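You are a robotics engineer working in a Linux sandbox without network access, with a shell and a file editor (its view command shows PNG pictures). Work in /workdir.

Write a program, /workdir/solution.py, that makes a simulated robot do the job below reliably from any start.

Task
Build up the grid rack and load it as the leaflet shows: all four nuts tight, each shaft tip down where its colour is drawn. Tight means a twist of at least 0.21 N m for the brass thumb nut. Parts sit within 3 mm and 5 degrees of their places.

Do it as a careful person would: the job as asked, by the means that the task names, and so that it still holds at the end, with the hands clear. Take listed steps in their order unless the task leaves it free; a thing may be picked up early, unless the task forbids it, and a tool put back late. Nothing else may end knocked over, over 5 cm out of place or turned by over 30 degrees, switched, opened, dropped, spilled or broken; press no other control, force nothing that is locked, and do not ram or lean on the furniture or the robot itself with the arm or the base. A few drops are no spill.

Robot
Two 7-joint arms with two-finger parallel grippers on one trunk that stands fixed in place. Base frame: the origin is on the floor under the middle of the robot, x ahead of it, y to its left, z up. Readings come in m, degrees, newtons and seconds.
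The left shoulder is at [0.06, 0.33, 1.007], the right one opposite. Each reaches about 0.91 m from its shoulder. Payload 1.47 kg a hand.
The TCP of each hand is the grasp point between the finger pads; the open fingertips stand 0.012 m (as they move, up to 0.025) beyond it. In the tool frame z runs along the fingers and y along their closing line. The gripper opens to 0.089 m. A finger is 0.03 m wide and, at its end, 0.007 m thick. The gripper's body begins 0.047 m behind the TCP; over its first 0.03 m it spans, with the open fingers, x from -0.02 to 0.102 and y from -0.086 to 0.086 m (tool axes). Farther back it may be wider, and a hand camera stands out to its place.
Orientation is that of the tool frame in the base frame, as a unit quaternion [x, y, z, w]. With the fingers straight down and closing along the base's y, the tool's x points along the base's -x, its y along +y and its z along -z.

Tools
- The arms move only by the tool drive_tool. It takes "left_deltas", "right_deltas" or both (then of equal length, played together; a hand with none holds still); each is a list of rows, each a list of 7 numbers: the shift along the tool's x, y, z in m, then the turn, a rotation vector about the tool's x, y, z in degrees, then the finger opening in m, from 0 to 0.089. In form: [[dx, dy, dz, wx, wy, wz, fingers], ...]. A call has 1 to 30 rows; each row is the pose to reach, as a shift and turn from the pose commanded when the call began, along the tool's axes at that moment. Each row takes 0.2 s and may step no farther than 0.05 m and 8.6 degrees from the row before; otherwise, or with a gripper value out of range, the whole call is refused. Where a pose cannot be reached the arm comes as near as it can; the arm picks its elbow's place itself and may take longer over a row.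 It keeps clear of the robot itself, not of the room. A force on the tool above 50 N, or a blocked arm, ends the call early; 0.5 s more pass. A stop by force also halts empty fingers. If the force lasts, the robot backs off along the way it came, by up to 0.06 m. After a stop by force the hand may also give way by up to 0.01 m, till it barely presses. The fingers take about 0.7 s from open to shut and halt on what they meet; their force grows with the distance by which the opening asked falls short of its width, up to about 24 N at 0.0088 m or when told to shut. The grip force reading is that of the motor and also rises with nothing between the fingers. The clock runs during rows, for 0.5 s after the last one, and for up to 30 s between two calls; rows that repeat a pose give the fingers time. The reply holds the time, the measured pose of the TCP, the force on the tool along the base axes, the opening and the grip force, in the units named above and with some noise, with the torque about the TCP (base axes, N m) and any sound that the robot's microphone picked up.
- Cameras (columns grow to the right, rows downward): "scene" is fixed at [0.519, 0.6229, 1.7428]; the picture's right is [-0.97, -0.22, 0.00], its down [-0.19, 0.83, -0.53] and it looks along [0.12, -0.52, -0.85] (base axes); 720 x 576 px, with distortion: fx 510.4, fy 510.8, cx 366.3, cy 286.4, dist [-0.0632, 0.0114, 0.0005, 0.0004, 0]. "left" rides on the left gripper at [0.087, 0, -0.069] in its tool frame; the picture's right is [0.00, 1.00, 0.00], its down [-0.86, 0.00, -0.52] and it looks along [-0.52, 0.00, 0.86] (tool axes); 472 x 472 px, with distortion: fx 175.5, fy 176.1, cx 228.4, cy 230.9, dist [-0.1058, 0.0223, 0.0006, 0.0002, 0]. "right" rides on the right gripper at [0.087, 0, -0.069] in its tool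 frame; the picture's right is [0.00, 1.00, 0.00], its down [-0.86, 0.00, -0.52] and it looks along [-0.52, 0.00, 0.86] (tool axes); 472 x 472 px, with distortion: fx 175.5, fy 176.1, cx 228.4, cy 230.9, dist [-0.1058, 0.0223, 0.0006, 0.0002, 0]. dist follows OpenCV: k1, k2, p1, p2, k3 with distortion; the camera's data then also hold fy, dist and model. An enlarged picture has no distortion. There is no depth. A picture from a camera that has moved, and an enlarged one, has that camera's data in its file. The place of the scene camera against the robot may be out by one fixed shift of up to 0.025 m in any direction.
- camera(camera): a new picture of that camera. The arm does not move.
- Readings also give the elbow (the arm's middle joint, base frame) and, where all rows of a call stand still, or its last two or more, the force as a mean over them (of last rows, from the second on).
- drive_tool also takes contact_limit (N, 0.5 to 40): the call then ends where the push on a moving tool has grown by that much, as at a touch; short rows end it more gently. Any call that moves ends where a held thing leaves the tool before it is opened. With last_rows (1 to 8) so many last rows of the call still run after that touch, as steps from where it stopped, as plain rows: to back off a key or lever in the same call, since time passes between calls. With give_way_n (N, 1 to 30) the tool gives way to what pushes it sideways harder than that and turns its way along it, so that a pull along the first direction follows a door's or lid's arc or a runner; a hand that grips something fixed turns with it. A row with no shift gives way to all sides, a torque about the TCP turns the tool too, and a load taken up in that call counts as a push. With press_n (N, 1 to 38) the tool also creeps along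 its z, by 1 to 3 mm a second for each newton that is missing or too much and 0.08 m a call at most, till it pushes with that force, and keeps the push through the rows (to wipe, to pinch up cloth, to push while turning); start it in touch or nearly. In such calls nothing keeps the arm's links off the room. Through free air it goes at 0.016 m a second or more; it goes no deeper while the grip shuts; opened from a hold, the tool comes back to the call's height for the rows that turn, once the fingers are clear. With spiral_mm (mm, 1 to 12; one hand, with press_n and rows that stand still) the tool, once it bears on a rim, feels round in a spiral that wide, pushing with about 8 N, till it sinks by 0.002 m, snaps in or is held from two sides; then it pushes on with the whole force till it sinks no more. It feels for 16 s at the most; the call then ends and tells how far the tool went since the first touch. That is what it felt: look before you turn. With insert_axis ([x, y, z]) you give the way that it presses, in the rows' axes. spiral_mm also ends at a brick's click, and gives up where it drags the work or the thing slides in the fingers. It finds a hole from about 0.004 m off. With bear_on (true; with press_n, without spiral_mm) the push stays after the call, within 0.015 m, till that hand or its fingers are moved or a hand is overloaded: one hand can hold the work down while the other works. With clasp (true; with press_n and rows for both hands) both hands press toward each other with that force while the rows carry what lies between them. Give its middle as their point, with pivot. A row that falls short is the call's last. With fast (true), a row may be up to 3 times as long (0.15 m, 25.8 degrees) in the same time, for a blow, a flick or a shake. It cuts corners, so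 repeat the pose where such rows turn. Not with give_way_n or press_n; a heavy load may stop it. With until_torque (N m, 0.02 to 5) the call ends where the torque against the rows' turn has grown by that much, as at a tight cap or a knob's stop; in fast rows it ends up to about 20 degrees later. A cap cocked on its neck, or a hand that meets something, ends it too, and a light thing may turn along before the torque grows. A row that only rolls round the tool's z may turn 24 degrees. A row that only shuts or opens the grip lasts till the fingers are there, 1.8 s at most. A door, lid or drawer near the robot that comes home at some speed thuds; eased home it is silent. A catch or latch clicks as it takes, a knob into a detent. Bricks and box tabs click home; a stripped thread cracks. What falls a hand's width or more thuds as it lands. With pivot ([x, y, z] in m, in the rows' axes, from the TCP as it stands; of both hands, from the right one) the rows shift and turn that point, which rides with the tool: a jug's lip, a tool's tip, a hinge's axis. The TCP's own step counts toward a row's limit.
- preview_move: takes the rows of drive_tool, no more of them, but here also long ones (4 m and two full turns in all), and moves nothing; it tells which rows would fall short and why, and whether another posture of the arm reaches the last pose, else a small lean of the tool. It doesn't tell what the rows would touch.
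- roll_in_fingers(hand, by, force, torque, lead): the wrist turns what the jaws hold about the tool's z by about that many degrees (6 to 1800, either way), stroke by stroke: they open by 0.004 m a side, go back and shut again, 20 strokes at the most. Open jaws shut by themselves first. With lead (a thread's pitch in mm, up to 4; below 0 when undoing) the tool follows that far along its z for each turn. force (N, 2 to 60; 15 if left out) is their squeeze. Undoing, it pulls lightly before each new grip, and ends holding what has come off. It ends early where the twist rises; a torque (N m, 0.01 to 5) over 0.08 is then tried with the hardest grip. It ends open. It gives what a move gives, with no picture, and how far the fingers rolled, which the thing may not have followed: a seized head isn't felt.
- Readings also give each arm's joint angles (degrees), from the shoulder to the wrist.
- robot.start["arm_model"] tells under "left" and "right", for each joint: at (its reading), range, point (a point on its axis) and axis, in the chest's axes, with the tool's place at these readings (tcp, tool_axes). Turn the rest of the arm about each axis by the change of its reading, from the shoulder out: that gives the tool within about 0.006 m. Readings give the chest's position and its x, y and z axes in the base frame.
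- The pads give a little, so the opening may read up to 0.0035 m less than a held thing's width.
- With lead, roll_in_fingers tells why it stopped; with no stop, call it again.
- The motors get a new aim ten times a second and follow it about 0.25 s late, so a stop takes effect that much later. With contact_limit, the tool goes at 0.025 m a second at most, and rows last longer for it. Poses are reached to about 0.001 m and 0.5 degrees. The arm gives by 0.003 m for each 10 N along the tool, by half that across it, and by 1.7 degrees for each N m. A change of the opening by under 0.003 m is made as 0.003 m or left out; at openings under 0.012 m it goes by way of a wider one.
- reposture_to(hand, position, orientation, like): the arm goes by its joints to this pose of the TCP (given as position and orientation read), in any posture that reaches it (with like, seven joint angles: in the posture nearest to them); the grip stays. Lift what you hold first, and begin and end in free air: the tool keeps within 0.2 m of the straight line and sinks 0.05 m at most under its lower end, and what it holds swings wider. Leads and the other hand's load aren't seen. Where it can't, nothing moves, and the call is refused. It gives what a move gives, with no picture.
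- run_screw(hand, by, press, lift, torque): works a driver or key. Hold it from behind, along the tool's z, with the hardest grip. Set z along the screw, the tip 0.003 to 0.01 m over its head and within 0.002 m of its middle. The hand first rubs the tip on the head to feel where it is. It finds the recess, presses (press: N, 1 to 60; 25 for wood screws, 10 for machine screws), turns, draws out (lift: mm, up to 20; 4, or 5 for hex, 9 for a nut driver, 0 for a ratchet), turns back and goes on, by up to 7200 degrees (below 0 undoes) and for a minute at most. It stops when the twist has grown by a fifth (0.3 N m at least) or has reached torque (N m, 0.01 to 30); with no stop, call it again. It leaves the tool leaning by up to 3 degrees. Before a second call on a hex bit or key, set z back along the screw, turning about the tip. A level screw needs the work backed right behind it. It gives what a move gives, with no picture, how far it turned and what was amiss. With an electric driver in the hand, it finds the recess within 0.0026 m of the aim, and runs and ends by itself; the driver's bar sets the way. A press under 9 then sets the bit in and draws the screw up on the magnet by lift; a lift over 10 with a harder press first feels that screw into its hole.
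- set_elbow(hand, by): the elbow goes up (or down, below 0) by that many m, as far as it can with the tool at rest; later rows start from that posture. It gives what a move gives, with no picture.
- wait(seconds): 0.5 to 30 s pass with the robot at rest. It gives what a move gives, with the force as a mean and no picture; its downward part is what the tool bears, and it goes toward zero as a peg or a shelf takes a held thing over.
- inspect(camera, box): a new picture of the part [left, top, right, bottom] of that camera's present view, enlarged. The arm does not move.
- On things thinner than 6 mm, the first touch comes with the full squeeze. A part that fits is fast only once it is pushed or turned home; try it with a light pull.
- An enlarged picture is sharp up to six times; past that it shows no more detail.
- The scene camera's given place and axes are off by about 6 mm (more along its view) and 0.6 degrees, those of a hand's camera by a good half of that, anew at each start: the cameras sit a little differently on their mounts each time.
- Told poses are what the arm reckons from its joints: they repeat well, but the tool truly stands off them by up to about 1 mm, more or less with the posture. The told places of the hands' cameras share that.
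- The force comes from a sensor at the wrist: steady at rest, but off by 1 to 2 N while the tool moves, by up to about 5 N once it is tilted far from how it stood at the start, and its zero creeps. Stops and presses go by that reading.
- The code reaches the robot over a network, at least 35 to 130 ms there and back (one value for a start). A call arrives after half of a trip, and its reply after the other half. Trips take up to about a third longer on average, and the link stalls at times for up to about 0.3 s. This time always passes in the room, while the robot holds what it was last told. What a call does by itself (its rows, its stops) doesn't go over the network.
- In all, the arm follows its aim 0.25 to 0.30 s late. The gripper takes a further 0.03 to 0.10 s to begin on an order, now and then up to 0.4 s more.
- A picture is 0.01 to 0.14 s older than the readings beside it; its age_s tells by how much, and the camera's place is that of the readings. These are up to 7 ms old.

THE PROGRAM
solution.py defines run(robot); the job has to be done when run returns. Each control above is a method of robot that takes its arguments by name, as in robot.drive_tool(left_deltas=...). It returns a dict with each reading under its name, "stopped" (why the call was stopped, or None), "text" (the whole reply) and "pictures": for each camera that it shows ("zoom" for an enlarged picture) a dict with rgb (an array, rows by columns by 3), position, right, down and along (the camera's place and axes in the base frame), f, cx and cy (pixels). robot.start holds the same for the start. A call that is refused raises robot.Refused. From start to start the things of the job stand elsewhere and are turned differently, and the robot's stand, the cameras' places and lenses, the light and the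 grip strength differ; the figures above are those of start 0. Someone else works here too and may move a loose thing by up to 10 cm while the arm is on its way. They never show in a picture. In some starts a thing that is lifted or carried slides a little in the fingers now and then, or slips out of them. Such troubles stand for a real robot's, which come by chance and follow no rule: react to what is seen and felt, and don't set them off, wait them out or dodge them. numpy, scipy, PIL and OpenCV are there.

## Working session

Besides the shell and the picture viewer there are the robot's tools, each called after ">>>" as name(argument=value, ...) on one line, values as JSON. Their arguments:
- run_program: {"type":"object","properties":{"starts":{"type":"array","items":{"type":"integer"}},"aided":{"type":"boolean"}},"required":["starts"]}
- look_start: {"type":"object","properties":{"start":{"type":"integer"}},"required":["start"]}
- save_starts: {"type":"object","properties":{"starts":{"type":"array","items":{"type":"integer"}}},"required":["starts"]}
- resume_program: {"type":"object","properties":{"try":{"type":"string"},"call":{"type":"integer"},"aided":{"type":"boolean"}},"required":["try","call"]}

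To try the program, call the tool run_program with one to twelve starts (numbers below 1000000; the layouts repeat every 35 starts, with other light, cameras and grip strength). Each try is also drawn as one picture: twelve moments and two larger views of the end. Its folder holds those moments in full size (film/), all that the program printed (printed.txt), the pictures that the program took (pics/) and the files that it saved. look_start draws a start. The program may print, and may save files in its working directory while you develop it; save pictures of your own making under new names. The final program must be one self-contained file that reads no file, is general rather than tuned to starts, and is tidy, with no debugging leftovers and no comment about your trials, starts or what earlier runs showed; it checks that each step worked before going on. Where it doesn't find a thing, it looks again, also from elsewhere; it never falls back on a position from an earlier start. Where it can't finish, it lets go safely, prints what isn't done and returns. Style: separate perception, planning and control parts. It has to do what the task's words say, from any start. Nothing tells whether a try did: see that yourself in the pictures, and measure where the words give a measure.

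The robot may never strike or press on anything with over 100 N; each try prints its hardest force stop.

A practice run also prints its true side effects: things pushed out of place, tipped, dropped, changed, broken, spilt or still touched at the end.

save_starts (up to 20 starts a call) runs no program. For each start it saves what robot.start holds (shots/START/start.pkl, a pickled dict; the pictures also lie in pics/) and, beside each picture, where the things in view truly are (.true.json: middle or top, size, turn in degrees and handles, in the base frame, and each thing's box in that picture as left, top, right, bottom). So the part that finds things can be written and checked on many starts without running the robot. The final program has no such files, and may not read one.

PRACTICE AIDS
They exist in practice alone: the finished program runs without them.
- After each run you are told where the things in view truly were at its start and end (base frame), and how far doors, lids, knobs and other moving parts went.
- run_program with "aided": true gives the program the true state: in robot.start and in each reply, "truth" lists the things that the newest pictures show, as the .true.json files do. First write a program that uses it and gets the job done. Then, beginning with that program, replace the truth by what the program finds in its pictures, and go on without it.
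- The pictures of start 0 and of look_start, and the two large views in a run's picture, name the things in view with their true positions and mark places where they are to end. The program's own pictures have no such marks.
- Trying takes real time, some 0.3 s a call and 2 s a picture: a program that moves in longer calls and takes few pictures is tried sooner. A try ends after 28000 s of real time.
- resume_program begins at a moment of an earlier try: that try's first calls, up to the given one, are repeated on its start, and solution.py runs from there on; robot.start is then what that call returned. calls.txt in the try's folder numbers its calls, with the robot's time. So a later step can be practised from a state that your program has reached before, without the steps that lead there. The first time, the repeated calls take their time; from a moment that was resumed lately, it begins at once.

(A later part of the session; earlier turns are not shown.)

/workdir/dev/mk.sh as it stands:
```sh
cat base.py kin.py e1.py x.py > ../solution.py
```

```bash
cd /workdir; wc src/*.py; cat src/mk.sh; ls runs | tail -30
```

```text
   210    869   6804 src/a_head.py
   622   4028  31946 src/b_see.py
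   743   4992  39420 src/c_plan.py
   241   1156  11733 src/d_control.py
   702   3907  36828 src/e_job.py
  2518  14952 126731 total
cd /workdir/src
if [ -n "$1" ]; then cat [a-f]_*.py ../dev/dbg.py ../dev/$1 > ../solution.py; else cat [a-f]_*.py > ../solution.py; fi
python3 -m py_compile ../solution.py
021_start0
021_start12
021_start2
022_start0
022_start12
022_start15
022_start3
022_start5
022_start6
023_start0
023_start1
023_start15
023_start18
023_start4
023_start5
023_start8
023_start9
024_start0
025_start8
026_start8
027_start0
027_start1
027_start12
027_start15
027_start18
027_start19
027_start3
027_start4
027_start5
027_start8
```

```bash
cd /workdir; cat src/a_head.py src/c_plan.py
```

```text
"""Builds the grid rack and loads it as the leaflet shows.

The file has four parts: perception (pictures to places), planning (places to
tool poses and arm postures), control (poses to robot calls) and the job.
Lengths are in metres, angles in degrees, forces in newtons.
"""
import contextlib
import copy
import functools
import itertools
from collections import namedtuple
from dataclasses import dataclass

import cv2
import numpy as np
from scipy.ndimage import maximum_filter1d
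from scipy.optimize import least_squares
from scipy.sparse import csr_matrix
from scipy.sparse.csgraph import dijkstra
from scipy.spatial import cKDTree
from scipy.spatial.transform import Rotation

# ---------------------------------------------------------------------------
# Sizes of the parts. The rack's frame has its origin in the middle of the
# lower plate's top face, x toward the back row and y to the left.
# ---------------------------------------------------------------------------
PLATE_HALF = (0.090, 0.135)
PLATE_THICKNESS = 0.003
PLATE_STAND_HEIGHT = 0.022
CELLS = [(i * 0.0413, j * 0.0792) for i in (1, -1) for j in (-1, 0, 1)]
CORNERS = [(i * 0.074, j * 0.119) for i in (1, -1) for j in (-1, 1)]
SQUARE_HALF = 0.0143
CELL_RADIUS = 0.0223
CORNER_HOLE_RADIUS = 0.0052
NEST_HALF = (0.100, 0.165)
NEST_DEPTH = 0.037
TABLE_DEPTH = 0.040
TABLE_FRONT = -0.22
STUD_RADIUS = 0.004
STUD_TOP_RADIUS = 0.0032
STUD_HEIGHT = 0.126
SPACER_RADIUS = 0.0113
SPACER_MOUTH_RADIUS = 0.0055
SPACER_BORE_RADIUS = 0.0045
SPACER_LENGTH = 0.106
SPACER_STAND_HEIGHT = 0.006
DECK_HEIGHT = SPACER_LENGTH + PLATE_THICKNESS
NUT_RADIUS = 0.014
NUT_BORE_RADIUS = 0.0049
NUT_DISC = 0.0085
NUT_BOSS_RADIUS = 0.0075
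NUT_HEIGHT = 0.015
SHAFT_LENGTH = 0.180
HEAD_RADIUS = 0.022
HEAD_LENGTH = 0.049
BODY_RADIUS = 0.016
# A part's frame has its origin in the middle of its top face and z pointing out of it.
# A round stretch is given by two depths under that face and a radius.
SHAFT_CAP = (0.0, 0.0073, 0.0222)
SHAFT_WAIST = (0.010, 0.025, 0.0196)
SHAFT_BAND = (0.028, 0.039, 0.0222)
SHAFT_BODY = (0.060, 0.095, 0.0158)
SHAFT_NECK = (0.108, 0.129, 0.009)
SHAFT_TIP = (0.154, 0.180, 0.007)
# The leaflet's board leans back; its view from above is drawn to scale.
LEAFLET_SLANT = 60.0
LEAFLET_HALF = (0.152, 0.212)
LEAFLET_MIDDLE_FROM_MAP = (0.087, 0.151)
MAP_HEIGHT = 0.060
MAP_SCALE = 0.277

# The hand, in the tool frame.
FINGER_HALF_WIDTH = 0.015
FINGER_THICKNESS = 0.007
FULL_OPENING = 0.089
CAMERA_IN_TOOL = np.array([0.087, 0.0, -0.069])

SIDES = ("left", "right")
UP = np.array([0.0, 0.0, 1.0])

Pose = namedtuple("Pose", "p R")
Kind = namedtuple("Kind", "name colour length stretches")

PLATE = Kind("grid plate", "steel", PLATE_THICKNESS, ())
SPACER = Kind("spacer", "steel", SPACER_LENGTH, ((0.0, SPACER_LENGTH, SPACER_RADIUS),))
NUT = Kind("nut", "brass", NUT_HEIGHT, ((0.0, NUT_DISC, NUT_RADIUS), (NUT_DISC, NUT_HEIGHT, NUT_BOSS_RADIUS)))
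SHAFTS = {colour: Kind(f"{colour} shaft", colour, SHAFT_LENGTH,
                       ((0.0, 0.060, HEAD_RADIUS), SHAFT_BODY, (0.095, 0.154, 0.013), SHAFT_TIP))
          for colour in ("red", "blue")}


@dataclass(eq=False)
class Part:
    kind: Kind
    pose: Pose

    @property
    def middle(self):
        return at(self.pose, 0, 0, -self.kind.length / 2)

    @property
    def lean(self):
        return np.degrees(np.arccos(np.clip(self.pose.R[2, 2], -1, 1)))

    def reversed(self):
        """The same part with its other end taken for the top."""
        return Part(self.kind, pointing(at(self.pose, 0, 0, -self.kind.length), -self.pose.R[:, 2]))


class Failure(Exception):
    """A step could not be done."""


def unit(vector):
    vector = np.asarray(vector, float)
    return vector / np.linalg.norm(vector)


def rotation(axis, degrees):
    return Rotation.from_rotvec(unit(axis) * np.radians(degrees)).as_matrix()


def heading(vector):
    return np.degrees(np.arctan2(vector[1], vector[0]))


def level(yaw):
    """The level unit vector with this heading."""
    return np.array([np.cos(np.radians(yaw)), np.sin(np.radians(yaw)), 0.0])


def wrapped(degrees, period=360.0):
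    return (degrees + period / 2) % period - period / 2


def angle_between(first, second):
    return np.degrees(Rotation.from_matrix(first.T @ second).magnitude())


def upright(position, yaw):
    return Pose(np.asarray(position, float), rotation(UP, yaw))


def pointing(position, axis):
    """The frame with this z axis and a level y axis."""
    lean = np.degrees(np.arctan2(np.hypot(axis[0], axis[1]), axis[2]))
    return Pose(np.asarray(position, float), rotation(UP, heading(axis)) @ rotation([0, 1, 0], lean))


def at(frame, x, y, z=0.0):
    """A point of a frame, in base coordinates."""
    return frame.p + frame.R @ np.array([x, y, z])


def shifted(pose, shift):
    return Pose(pose.p + shift, pose.R)


def turned(pose, centre, axis, degrees):
    turn = rotation(axis, degrees)
    return Pose(centre + turn @ (pose.p - centre), turn @ pose.R)


def nudged(pose, change):
    """A pose after a shift and a rotation vector (radians) in its own axes."""
    return Pose(pose.p + pose.R @ change[:3], pose.R @ cv2.Rodrigues(np.array(change[3:6], float))[0])


def compose(first, second):
    return Pose(first.p + second.p @ first.R.T, first.R @ second.R)


def inverse(pose):
    return Pose(-pose.R.T @ pose.p, pose.R.T)


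def stacked(poses):
    """Many poses as one, for the functions that work on many at once."""
    return Pose(np.array([pose.p for pose in poses]), np.array([pose.R for pose in poses]))


def among(many, index):
    return Pose(many.p[index], many.R[index])


def blend(start, end, share):
    turn = Rotation.from_matrix(start.R.T @ end.R).as_rotvec()
    return Pose(start.p + (end.p - start.p) * share, start.R @ Rotation.from_rotvec(turn * share).as_matrix())


def between(start, end, step, angle):
    """Poses that lead from start to end in even steps, without the start."""
    count = max(1, np.linalg.norm(end.p - start.p) / step, angle_between(start.R, end.R) / angle)
    return [blend(start, end, share) for share in np.linspace(0, 1, int(np.ceil(count)) + 1)[1:]]


def along(poses, step, angle):
    """The way through the poses in even steps, without the first pose."""
    return [pose for a, b in zip(poses, poses[1:]) for pose in between(a, b, step, angle)]


def nearest_on(way, pose):
    """The pose on a way that lies nearest to the given one."""
    vectors = np.array([[*each.p, *0.1 * each.R.ravel()] for each in (*way, pose)])
    spans, offsets = np.diff(vectors[:-1], axis=0), vectors[-1] - vectors[:-2]
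    shares = np.clip((spans * offsets).sum(1) / ((spans ** 2).sum(1) + 1e-12), 0, 1)
    k = np.linalg.norm(offsets - spans * shares[:, None], axis=1).argmin()
    return blend(way[k], way[k + 1], shares[k])


# ---------------------------------------------------------------------------
# Planning
# ---------------------------------------------------------------------------
def tool_axes(yaw, tilt):
    """The tool with its camera on top and its closing line level, leaning from
    straight down by tilt so that it points toward the heading yaw."""
    return rotation(UP, yaw) @ rotation([0, 1, 0], -tilt) @ np.diag([1.0, -1.0, -1.0])


def tool_at(point, yaw, tilt, in_tool=(0.0, 0.0, 0.0)):
    """The tool pose that brings a point of the tool frame to the given point."""
    axes = tool_axes(yaw, tilt)
    return Pose(np.asarray(point, float) - axes @ np.asarray(in_tool, float), axes)


def fingertip(opening):
    """How far the fingertips stand beyond the TCP; they swing on links."""
    return np.sqrt(0.055 ** 2 - (opening / 2 - 0.009) ** 2) - 0.030


def finger_spheres(opening):
    tip, half = fingertip(opening), opening / 2
    pads = [(x, half + 0.0035, tip - back, 0.004) for x in (-0.0115, 0.0, 0.0115) for back in (0.0035, 0.013, 0.024, 0.035)]
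    backs = [(0.0, half + 0.007, tip - back, 0.008) for back in (0.02, 0.032)]
    return np.vstack([np.array(pads + backs) * [1, side, 1, 1] for side in (-1, 1)])


def hand_spheres(opening):
    """The hand without its fingers as rows of x, y, z and radius in the tool frame."""
    tip, half = fingertip(opening), opening / 2
    middle = [(0.090, 0, -0.073, 0.022), (0.060, 0, -0.095, 0.014), (0.040, 0, -0.098, 0.014), (-0.046, 0, -0.094, 0.022), (-0.046, 0, -0.115, 0.022),
              (0, 0, -0.069, 0.023), (0, 0, -0.165, 0.042), (0, 0, -0.205, 0.044), (0, 0, -0.245, 0.046),
              (0, -0.044, -0.172, 0.011)]
    links = [(0, half + 0.011, tip - 0.047, 0.013), (0, half + 0.025, tip - 0.062, 0.013),
             (0, 0.0495 + 0.65 * half, -0.041 - 0.72 * half, 0.011)]
    housing = [(x, y, -0.058, 0.013) for x in (-0.011, 0.011) for y in (0.005, 0.015, 0.027, 0.04)]
    housing += [(0, 0.028, -0.082, 0.027), (0, 0.022, -0.104, 0.033), (0, 0.012, -0.130, 0.040)]
    return np.vstack([middle, *(np.array(links + housing) * [1, side, 1, 1] for side in (-1, 1))])


def pad_corners(opening, outward=FINGER_THICKNESS):
    return np.array([(x * FINGER_HALF_WIDTH, y * (opening / 2 + outward), fingertip(opening))
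                     for x in (-1, 1) for y in (-1, 1)])


def part_spheres(part):
    """Spheres all over a part."""
    if part.kind == PLATE:
        return np.array([[*at(part.pose, x * PLATE_HALF[0], y * PLATE_HALF[1]), 0.012]
                         for x in np.linspace(-0.9, 0.9, 9) for y in np.linspace(-0.93, 0.93, 13)])
    if part.kind == NUT:
        return np.array([[*point, NUT_HEIGHT / 2] for point in placed(part.pose, ring(0.0075, z=-0.0065, count=6))])
    return np.array([[*at(part.pose, 0, 0, -depth), radius] for top, bottom, radius in part.kind.stretches
                     for depth in np.linspace(top + 0.8 * radius, bottom - 0.8 * radius, int((bottom - top) / radius / 1.2))])


# A box has three half sizes; a cylinder has a radius and half its length.
Solid = namedtuple("Solid", "frame half")


def slab(frame, half, bottom, top):
    return Solid(Pose(at(frame, 0, 0, (bottom + top) / 2), frame.R), np.array([*half, (top - bottom) / 2]))


def part_solids(part):
    if part.kind == PLATE:
        return [slab(part.pose, PLATE_HALF, -PLATE_THICKNESS, 0.0)]
    return [slab(part.pose, [radius], -bottom, -top) for top, bottom, radius in part.kind.stretches]


def depth_outside(points, solid):
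    local = (points - solid.frame.p) @ solid.frame.R
    if len(solid.half) == 2:
        local = np.stack([np.hypot(local[..., 0], local[..., 1]), local[..., 2]], -1)
    out = np.abs(local) - solid.half
    beyond = np.maximum(out, 0)
    return np.sqrt(np.einsum("...i,...i", beyond, beyond)) + np.minimum(out.max(-1), 0)


def clearance(centres, radii, solids, enough=0.06):
    """The least gap between spheres (the last axis but one) and the solids, where that is less than enough."""
    points = centres.reshape(-1, 3)
    radii = np.broadcast_to(radii, centres.shape[:-1]).ravel()
    gap = np.full(len(points), enough)
    for solid in solids:
        extent = np.abs(solid.frame.R) @ solid.half[[0, -2, -1]]
        near = np.nonzero(points[:, 2] - radii < solid.frame.p[2] + extent[2] + enough)[0]
        near = near[np.abs(points[near, 1] - solid.frame.p[1]) - radii[near] < extent[1] + enough]
        gap[near] = np.minimum(gap[near], depth_outside(points[near], solid) - radii[near])
    return gap.reshape(centres.shape[:-1]).min(-1)


def gaps(many, spheres, solids, enough=0.06):
    """The clearance of spheres that ride on the tool, for each of many poses."""
    return clearance(many.p[:, None] + spheres[:, :3] @ many.R.transpose(0, 2, 1), spheres[:, 3], solids, enough)


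# Spheres along the forearm: how far back from the wrist, how far aside, and the radius.
FOREARM = [(0.0, -0.035, 0.047), (0.0, 0.052, 0.046), (0.055, 0.055, 0.042), (0.11, 0.035, 0.044),
           (0.17, 0.005, 0.052), (0.24, 0.0, 0.056), (0.31, 0.0, 0.056)]


class ArmModel:
    """Kinematics of one arm; every method works on many postures at once."""

    def __init__(self, start, side):
        self.side, model = side, start["arm_model"][side]
        chest, axes = np.array(start["chest position"]), np.array(start["chest axes"])
        self.zero = np.array(model["at"])
        self.low, self.high = np.array(model["range"]).T
        self.points = chest + np.array(model["point"]) @ axes
        self.axes = np.array([unit(axis) for axis in model["axis"]]) @ axes
        self.tcp = chest + np.array(model["tcp"]) @ axes
        self.tool = Rotation.from_matrix((np.array(model["tool_axes"]) @ axes).T).as_matrix()
        self.cross = np.array([np.cross(np.eye(3), axis) for axis in self.axes])
        self.shoulder = self.points[0]
        self.stretch = (np.linalg.norm(self.points[3] - self.shoulder)
                        + np.linalg.norm(self.points[4] - self.points[3]))
        self.handedness = np.sign(self.axes[4] @ (self.points[3] - self.points[4]))
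        wrist = self.tool.T @ (self.tcp - self.points[4])
        self.wrist_back, self.wrist_aside = wrist[2], np.hypot(wrist[0], wrist[1])

    def bearing(self, point):
        return heading(point - self.shoulder)

    def spare_reach(self, pose):
        """How much farther the arm could stretch with the tool at this pose."""
        forward = pose.R[..., 2]
        back = pose.p - forward * self.wrist_back - self.shoulder
        ahead = (back * forward).sum(-1)
        aside = np.linalg.norm(np.cross(back, forward), axis=-1)
        return self.stretch - np.hypot(ahead, aside - self.wrist_aside)

    def forward(self, joints):
        """TCP, tool axes, and a point and an axis for each joint."""
        change = np.radians(joints - self.zero)[:, :, None, None]
        turns = np.eye(3) + np.sin(change) * self.cross + (1 - np.cos(change)) * (self.cross @ self.cross)
        turn, shift = np.tile(np.eye(3), (len(joints), 1, 1)), np.zeros((len(joints), 3))
        points, axes = [], []
        for k in range(7):
            points.append(turn @ self.points[k] + shift)
            axes.append(turn @ self.axes[k])
            turn = turn @ turns[:, k]
            shift = points[-1] - turn @ self.points[k]
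        return turn @ self.tcp + shift, turn @ self.tool, np.stack(points, 1), np.stack(axes, 1)

    @staticmethod
    def jacobian(tcp, points, axes):
        return np.concatenate([np.cross(axes, tcp[:, None] - points), 0.2 * axes], 2)

    def solve(self, pose, joints, rounds):
        """Least joint motion toward a pose, as the arm itself moves; also gives the miss."""
        for k in range(rounds + 1):
            tcp, tool, points, axes = self.forward(joints)
            turn = Rotation.from_matrix(pose.R @ tool.transpose(0, 2, 1)).as_rotvec()
            error = np.hstack([pose.p - tcp, 0.2 * turn])
            miss = np.linalg.norm(error, axis=1)
            if k == rounds or miss.max() < 2e-4:
                break
            jacobian = self.jacobian(tcp, points, axes)
            normal = jacobian.transpose(0, 2, 1) @ jacobian
            normal += (2e-5 + 0.1 * miss ** 2)[:, None, None] * np.eye(6)
< truncated lines 373-693 >
...e tool's point there and a merit."""
    poses = stacked([tool_at(-UP * depth, 0, tilt, point) for depth, tilt, point, _ in rows])
    free = gaps(poses, hand_spheres(width), part_solids(Part(kind, upright([0, 0, 0], 0)))) > 0.002
    return Holds(among(poses, free), np.array([row[3] for row in rows])[free], width, opening)


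NUT_OPENING = 0.037
NUT_PAD_HEIGHT = 0.003


def nut_pads(tilt):
    """The point of the tool frame that stands on a nut's axis, level with the pads' lowest corner."""
    inward = FINGER_HALF_WIDTH * np.clip(1 - tilt / 35, 0.1, 1)
    slope = np.radians(tilt)
    return np.array([inward * np.cos(slope) - FINGER_HALF_WIDTH, 0.0, inward * np.sin(slope) + fingertip(2 * NUT_RADIUS)])


SPACER_OPENING = 0.045
HEAD_OPENING = 0.056
PAD_ENDS = [(x, 0.0, 0.0185) for x in (-0.008, 0.0, 0.008)]
# At this tilt the hand's camera looks straight down a spacer's bore.
SPACER_HOLDS = holds(SPACER, 2 * SPACER_RADIUS, SPACER_OPENING, [(0.014, 51.6, (0, 0, 0), 0.0)])
NUT_HOLDS = holds(NUT, 2 * NUT_RADIUS, NUT_OPENING,
                  [(NUT_HEIGHT - NUT_PAD_HEIGHT, tilt, nut_pads(tilt), -abs(tilt - 45) / 12) for tilt in range(10, 66, 5)])
HEAD_HOLDS = holds(SHAFTS["red"], 2 * HEAD_RADIUS, HEAD_OPENING, [(0.014, tilt, (0, 0, 0), -tilt / 5) for tilt in (50, 55, 60)])
BODY_HOLDS = holds(SHAFTS["red"], 2 * BODY_RADIUS, 0.048,
                   [(0.074, tilt, (0, 0, z), (90 - tilt) / 6 - z * 200) for tilt in range(90, 125, 5) for z in (-0.002, 0.006, 0.013)])
ANY_SPACER_HOLDS = holds(SPACER, 2 * SPACER_RADIUS, 0.036,
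                         [(depth, tilt, point, -depth * 30) for depth in (0.016, 0.035, 0.053)
                          for tilt in (-90, -75, -60, -45, 45, 60, 70, 80, 90, 105) for point in PAD_ENDS])
ANY_NUT_HOLDS = holds(NUT, 2 * NUT_RADIUS, NUT_OPENING,
                      [(NUT_DISC / 2, tilt, point, -abs(point[0]) * 50) for tilt in range(-180, 180, 10) for point in PAD_ENDS])
SHAFT_TILTS = (-90, -75, -60, -45, -35, 90, 105, 120, 135)
ANY_BODY_HOLDS = holds(SHAFTS["red"], 2 * BODY_RADIUS, 0.042,
                       [(depth, tilt, (0, 0, z), -z * 250 - (depth - 0.074) * 200) for depth in (0.074, 0.087, 0.098)
                        for tilt in SHAFT_TILTS for z in (0.006, 0.013, 0.018)])
ANY_HEAD_HOLDS = holds(SHAFTS["red"], 2 * HEAD_RADIUS, 0.054,
                       [(0.022, tilt, (0, 0, z), -8 - z * 250) for tilt in (*SHAFT_TILTS, 45, 60, 75) for z in (0.006, 0.015)])


def grips(model, part, choice, bench, each=3):
    """Ways for one arm to take a round part by these holds, a few of each, best first."""
    bench = bench.without(part)
    hold = np.tile(np.arange(len(choice.merits)), len(ROLLS))
    poses = compose(part.pose, Pose((choice.poses.p @ ROLLS.transpose(0, 2, 1)).reshape(-1, 3),
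                                    (ROLLS[:, None] @ choice.poses.R).reshape(-1, 3, 3)))
    merit = choice.merits[hold] + ease(model, poses)
    lowest = poses.p[:, 2] + (poses.R[:, 2] @ pad_corners(choice.opening).T).min(1)
    able = np.nonzero((lowest > bench.table + 0.0015) & (poses.R[:, 2, 2] < 0.1) & (np.abs(poses.R[:, 2, 1]) < 0.7))[0]
    able = able[np.argsort(-np.minimum(room(model, among(poses, able), choice.opening, bench), 0.012) * 1000 - merit[able])]
    able = np.array([k for index in np.unique(hold[able]) for k in able[hold[able] == index][:each]], int)
    poses, merit = among(poses, able), merit[able]
    upward = UP - poses.R[:, :, 1] * poses.R[:, 2:, 1]
    found = []
    for back, rise in ((0.0, 0.045), (0.04, 0.025)):
        shift = upward * rise - poses.R[:, :, 2] * back
        space = np.min([room(model, shifted(poses, shift * share), choice.opening, bench) for share in (0, 0.3, 0.6, 1)], axis=0)
        for k in range(len(able)):
            pose = among(poses, k)
            found.append(Grip(model.side, pose, shifted(pose, shift[k]), compose(inverse(pose), part.pose), choice.width,
                              choice.opening, space[k], min(space[k], 0.012) * 1000 + merit[k] - back * 10))
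    return sorted(found, key=lambda grip: -grip.merit)


def free_grips(models, part, choice, bench, each=3):
    """The grips of these arms that have room, best first."""
    found = [grip for model in models for grip in grips(model, part, choice, bench, each) if grip.space > LEAST_SPACE]
    return sorted(found, key=lambda grip: -grip.merit)


def nut_space(models, nut, bench):
    """How much room the roomiest grip on a nut leaves."""
    return max((grip.space for model in models for grip in grips(model, nut, NUT_HOLDS, bench, 1)), default=-1.0)


def rests(part):
    """Leans at which a part may be set down to advantage, with their merits."""
    if part.kind == NUT:
        return [(lean, -abs(lean) / 8) for lean in range(-100, 101, 10) if abs(lean) <= max(0, part.lean - 40)]
    return [(0, 0.0), (-90, -12.0), (90, -12.0)] if part.kind == SPACER else [(-90, 0.0), (90, 0.0)]


def set_down(model, part, held, opening, bench):
    """The best tool pose at which to set a held part down in front of the rack, and its merit."""
    bench = bench.without(part)
    bench.fixtures = bench.finished().fixtures if part.kind == NUT else bench.fixtures
    tilt = np.degrees(np.arctan2(held.R[0, 2], -held.R[2, 2]))
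    riding = Part(part.kind, held)
    rims = np.vstack([placed(held, ring(radius, z=-depth, count=12)) for *depths, radius in part.kind.stretches for depth in depths])
    spots = np.array([bench.at(-0.145, y, -TABLE_DEPTH) for y in np.linspace(-0.16, 0.16, 11)])
    best = None, -np.inf
    for lean, merit in rests(part):
        if not -30 <= wrapped(tilt + lean) <= 90:
            continue
        swings = range(-90, 91, 30) if abs(lean) < 90 or part.kind == NUT else (-90, 90)
        axes = np.array([tool_axes(heading(bench.rack.R[:, 0]) + swing, tilt + lean) for swing in swings])
        rest, pads = ((axes[0, 2] @ points.T).min() for points in (rims, pad_corners(opening)))
        for hover in max(0.0, rest - pads + 0.0015) + np.array([0.0, 0.004]):
            places = spots[:, None] - axes @ riding.middle * [1, 1, 0] + UP * (hover - rest)
            poses = Pose(places.reshape(-1, 3), np.tile(axes, (len(spots), 1, 1)))
            space = np.minimum(room(model, poses, opening, bench), gaps(poses, part_spheres(riding), bench.obstacles()) - 0.015)
            merits = merit + np.minimum(space, 0.012) * 1000 + ease(model, poses) - hover * 500
            merits -= np.linalg.norm(poses.p - part.middle, axis=1) * 5 + np.where(space > LEAST_SPACE, 0, np.inf)
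            if merits.max() > best[1]:
                best = among(poses, merits.argmax()), merits.max()
    return best


def transfers(models, part, bench):
    """Pairs of a grip on a part and a pose at which to set it down where it is better to take, best first."""
    if part.kind == NUT:
        options = [(part, NUT_HOLDS if part.lean < 15 else ANY_NUT_HOLDS)]
    elif part.kind == SPACER:
        options = [(part, ANY_SPACER_HOLDS), (part.reversed(), ANY_SPACER_HOLDS)]
    else:
        options = [(part, ANY_BODY_HOLDS), (part, ANY_HEAD_HOLDS)]
    found, bench = [], bench.without(part)
    for (end, choice), model in itertools.product(options, models):
        for grip in free_grips([model], end, choice, bench, 1)[:40]:
            down, merit = set_down(model, end, grip.held, grip.opening, bench)
            if down is not None:
                found.append((grip.merit + merit, grip, down))
    return [(grip, down) for _, grip, down in sorted(found, key=lambda entry: -entry[0])]


DRAG_AXES = np.array([tool_axes(swing, tilt) @ rotation(UP, roll) for swing in range(-90, 91, 10)
                      for tilt in range(25, 66, 5) for roll in (-30, -15, -3, 3, 15, 30)])
DRAG_SINK = 0.003


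def nut_drags(models, nut, bench):
    """Ways to hook the corner of one fingertip into a nut's bore and drag it to more room, best first."""
    bench = bench.without(nut)
    bore = nut.middle + UP * NUT_HEIGHT / 2
    shifts = [level(yaw) * length for yaw in range(0, 360, 20) for length in (0.02, 0.04, 0.07, 0.11)]
    shifts = [shift for shift in shifts
              if clearance(nut.middle + np.outer(np.linspace(0.4, 1, 7), shift), NUT_RADIUS, bench.obstacles()) > 0.003
              and (nut.middle + shift - bench.rack.p) @ bench.rack.R[:, 0] > TABLE_FRONT + 0.04]

    @functools.lru_cache(maxsize=None)
    def space_after(*shift):
        return nut_space(models, Part(NUT, upright(bore + shift, 0.0)), bench)

    before, drags = space_after(0.0, 0.0, 0.0), []
    for model, opening in itertools.product(models, (0.02, 0.05, 0.085)):
        axes = rotation(UP, model.bearing(bore)) @ DRAG_AXES
        hooks = pad_corners(opening, FINGER_THICKNESS / 2) @ axes.transpose(0, 2, 1)
        poses = Pose(bore - hooks[np.arange(len(hooks)), hooks[:, :, 2].argmin(1)], axes)
        space = np.min([room(model, shifted(poses, UP * rise), opening, bench) for rise in (-DRAG_SINK, 0.03)], axis=0)
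        poses = among(poses, [k for k in np.argsort(-space)[:40] if space[k] > LEAST_SPACE])
        for shift in shifts if len(poses.p) else []:
            way = [shift * share - UP * DRAG_SINK for share in np.linspace(0, 1, 7)] + [UP * 0.03, shift + UP * 0.03]
            space = np.min([room(model, shifted(poses, step), opening, bench) for step in way], axis=0)
            after = space_after(*shift) if space.max() > LEAST_SPACE else before
            if after > before + 0.002:
                merit = min(space.max(), 0.01) + min(after, 0.01) - 0.02 * np.linalg.norm(shift)
                drags.append(Drag(model.side, among(poses, space.argmax()), opening, shift, merit))
    return sorted(drags, key=lambda drag: -drag.merit)


def turning_axes(model, foot, bench):
    """Heading, tilt and half stroke with which an arm best turns a nut with its pads at this point; or None."""
    yaw = model.bearing(foot)
    for half, tilt in ((65, 0), (55, 10), (50, 20), (45, 30), (35, 30), (35, 40), (30, 48)):
        stroke = [tool_at(foot, yaw + swing, tilt, nut_pads(tilt)) for swing in np.linspace(-half, half, 7)]
        way = [shifted(stroke[3], UP * 0.03), *stroke]
        if (model.spare_reach(stacked(way)).min() > 0.015
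                and gaps(stacked(way), hand_spheres(NUT_OPENING), bench.solids()).min() > 0.005
                and model.best_posture(way, bench.solids(), model.zero)[1] < 30):
            return yaw, tilt, half
    return None


PLATE_OPENING = 0.0756
PLATE_WIDTH = 0.050


def plate_hold(lean, tilt, depth):
    """The tool's pose in the plate's frame, with one finger this deep in each of the middle holes."""
    axes = rotation([0, 1, 0], -lean) @ tool_axes(-90, tilt)
    return Pose(axes[:, 2] * (-depth - (pad_corners(PLATE_WIDTH) @ axes[2]).min()) / axes[2, 2], axes)


def plate_over_studs(rack, pitch):
    return Pose(at(rack, 0, 0, STUD_HEIGHT + 0.008 + pitch * 0.0013), rack.R @ rotation([0, 1, 0], -pitch))


def plate_grip(model, plate, hold, bench):
    """The grip on the grid plate by a hold, with the room that it leaves under the holes."""
    frame = plate.pose if plate.pose.R[:, 0] @ level(45) > 0 else Pose(plate.pose.p, plate.pose.R @ rotation(UP, 180))
    pose = compose(frame, hold)
    way = stacked([pose, withdrawn(pose, 0.04)])
    space = min(room(model, way, opening, bench.without(plate)).min() for opening in (PLATE_OPENING, PLATE_WIDTH))
    if (placed(pose, pad_corners(PLATE_WIDTH))[:, 2] < bench.table - 0.001).any():
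        space = -1.0
    return Grip(model.side, pose, among(way, 1), inverse(hold), PLATE_WIDTH, PLATE_OPENING, space, 0.0)


def fitting_grip(model, plate, bench):
    """The deep grip on the grid plate that leans forward as far as it takes to get over the studs; or None."""
    for depth in (0.023, 0.019):
        options = [plate_hold(lean, 15 - lean / 2, depth) for lean in range(21)]
        hold = next((hold for lean, hold in enumerate(options) if model.spare_reach(
            compose(plate_over_studs(bench.rack, np.clip(lean - 5, 0, 4)), hold)) > 0.008), options[-1])
        grip = plate_grip(model, plate, hold, bench)
        if grip.space > LEAST_SPACE:
            return grip
    return None


def shifting_grips(model, plate, bench):
    """Any grips with which to bring the grid plate back onto its stand, those by the middle holes first."""
    options = itertools.product(sorted({y for _, y in CELLS}, key=abs), (0.016, 0.011, 0.007, 0.003), (0, 7, 14), (0, 15, -15, 30, -30))
    found = [plate_grip(model, plate, shifted(plate_hold(lean, tilt, depth + 0.001 * lean), [0, y, 0]), bench)
             for y, depth, lean, tilt in options if depth > 0.0005 * abs(tilt)]
    return [grip for grip in found if grip.space > 0.001]


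def plate_pitch(model, held, rack):
    """How far the held grid plate has to be pitched for the arm to get it over the studs."""
    return next((pitch for pitch in range(4) if model.spare_reach(compose(plate_over_studs(rack, pitch), inverse(held))) > 0.008), 4)


def head_hold(model, seat):
    """A shaft's frame in the tool's, for the steepest hold on its head with which the arm gets it over a seat."""
    options = [inverse(among(HEAD_HOLDS.poses, k)) for k in range(len(HEAD_HOLDS.merits))]
    return next((held for held in options
                 if model.spare_reach(standing(held, seat + UP * 0.16, model.bearing(seat))) > 0.02), options[-1])


def side_post(bench):
    """The right tool's pose from which its camera sees the side of a shaft that hangs over the rack."""
    return tool_at(bench.at(-0.07, -0.3, 0.17), heading(bench.rack.R[:, 0]) + 70, 80)


HANDOVER_ANGLE = 125


def handover(giver, taker, held, wanted, bench):
    """The giver's pose at which a shaft changes hands: low, and far from the table's edge.

    held and wanted are the shaft's frame in the giver's and in the taker's tool frame."""
    solids = bench.solids()
    spheres = np.vstack([hand_spheres(0.06), part_spheres(Part(SHAFTS["red"], held))])
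    for height, x, y, yaw in itertools.product(np.arange(0.225, 0.4, 0.02), (0.0, -0.04, -0.08, -0.12), (-0.2, -0.1, 0.0), (75, 90)):
        cap = bench.at(x, y, height)
        given, taken = standing(held, cap, yaw), standing(wanted, cap, yaw - HANDOVER_ANGLE)
        if giver.spare_reach(given) > 0.02 and taker.spare_reach(shifted(taken, UP * 0.08)) > 0.015:
            way = [given, withdrawn(given, 0.12)]
            if gaps(stacked(way), spheres, solids).min() > 0.015 and giver.best_posture(way, solids, giver.zero)[1] < 15:
                return given
    raise Failure("there is no room to pass a shaft from hand to hand")


def search_pattern(yaw, step, rings):
    """Level shifts by which to feel for a hole: rings round the aim, each beginning along the heading yaw."""
    shifts = [np.zeros(3)]
    for k in range(1, rings + 1):
        shifts += [level(yaw + turn) * step * k for turn in sorted(np.arange(0, 360, 60 / k), key=lambda turn: abs(wrapped(turn, 180)))]
    return shifts
```

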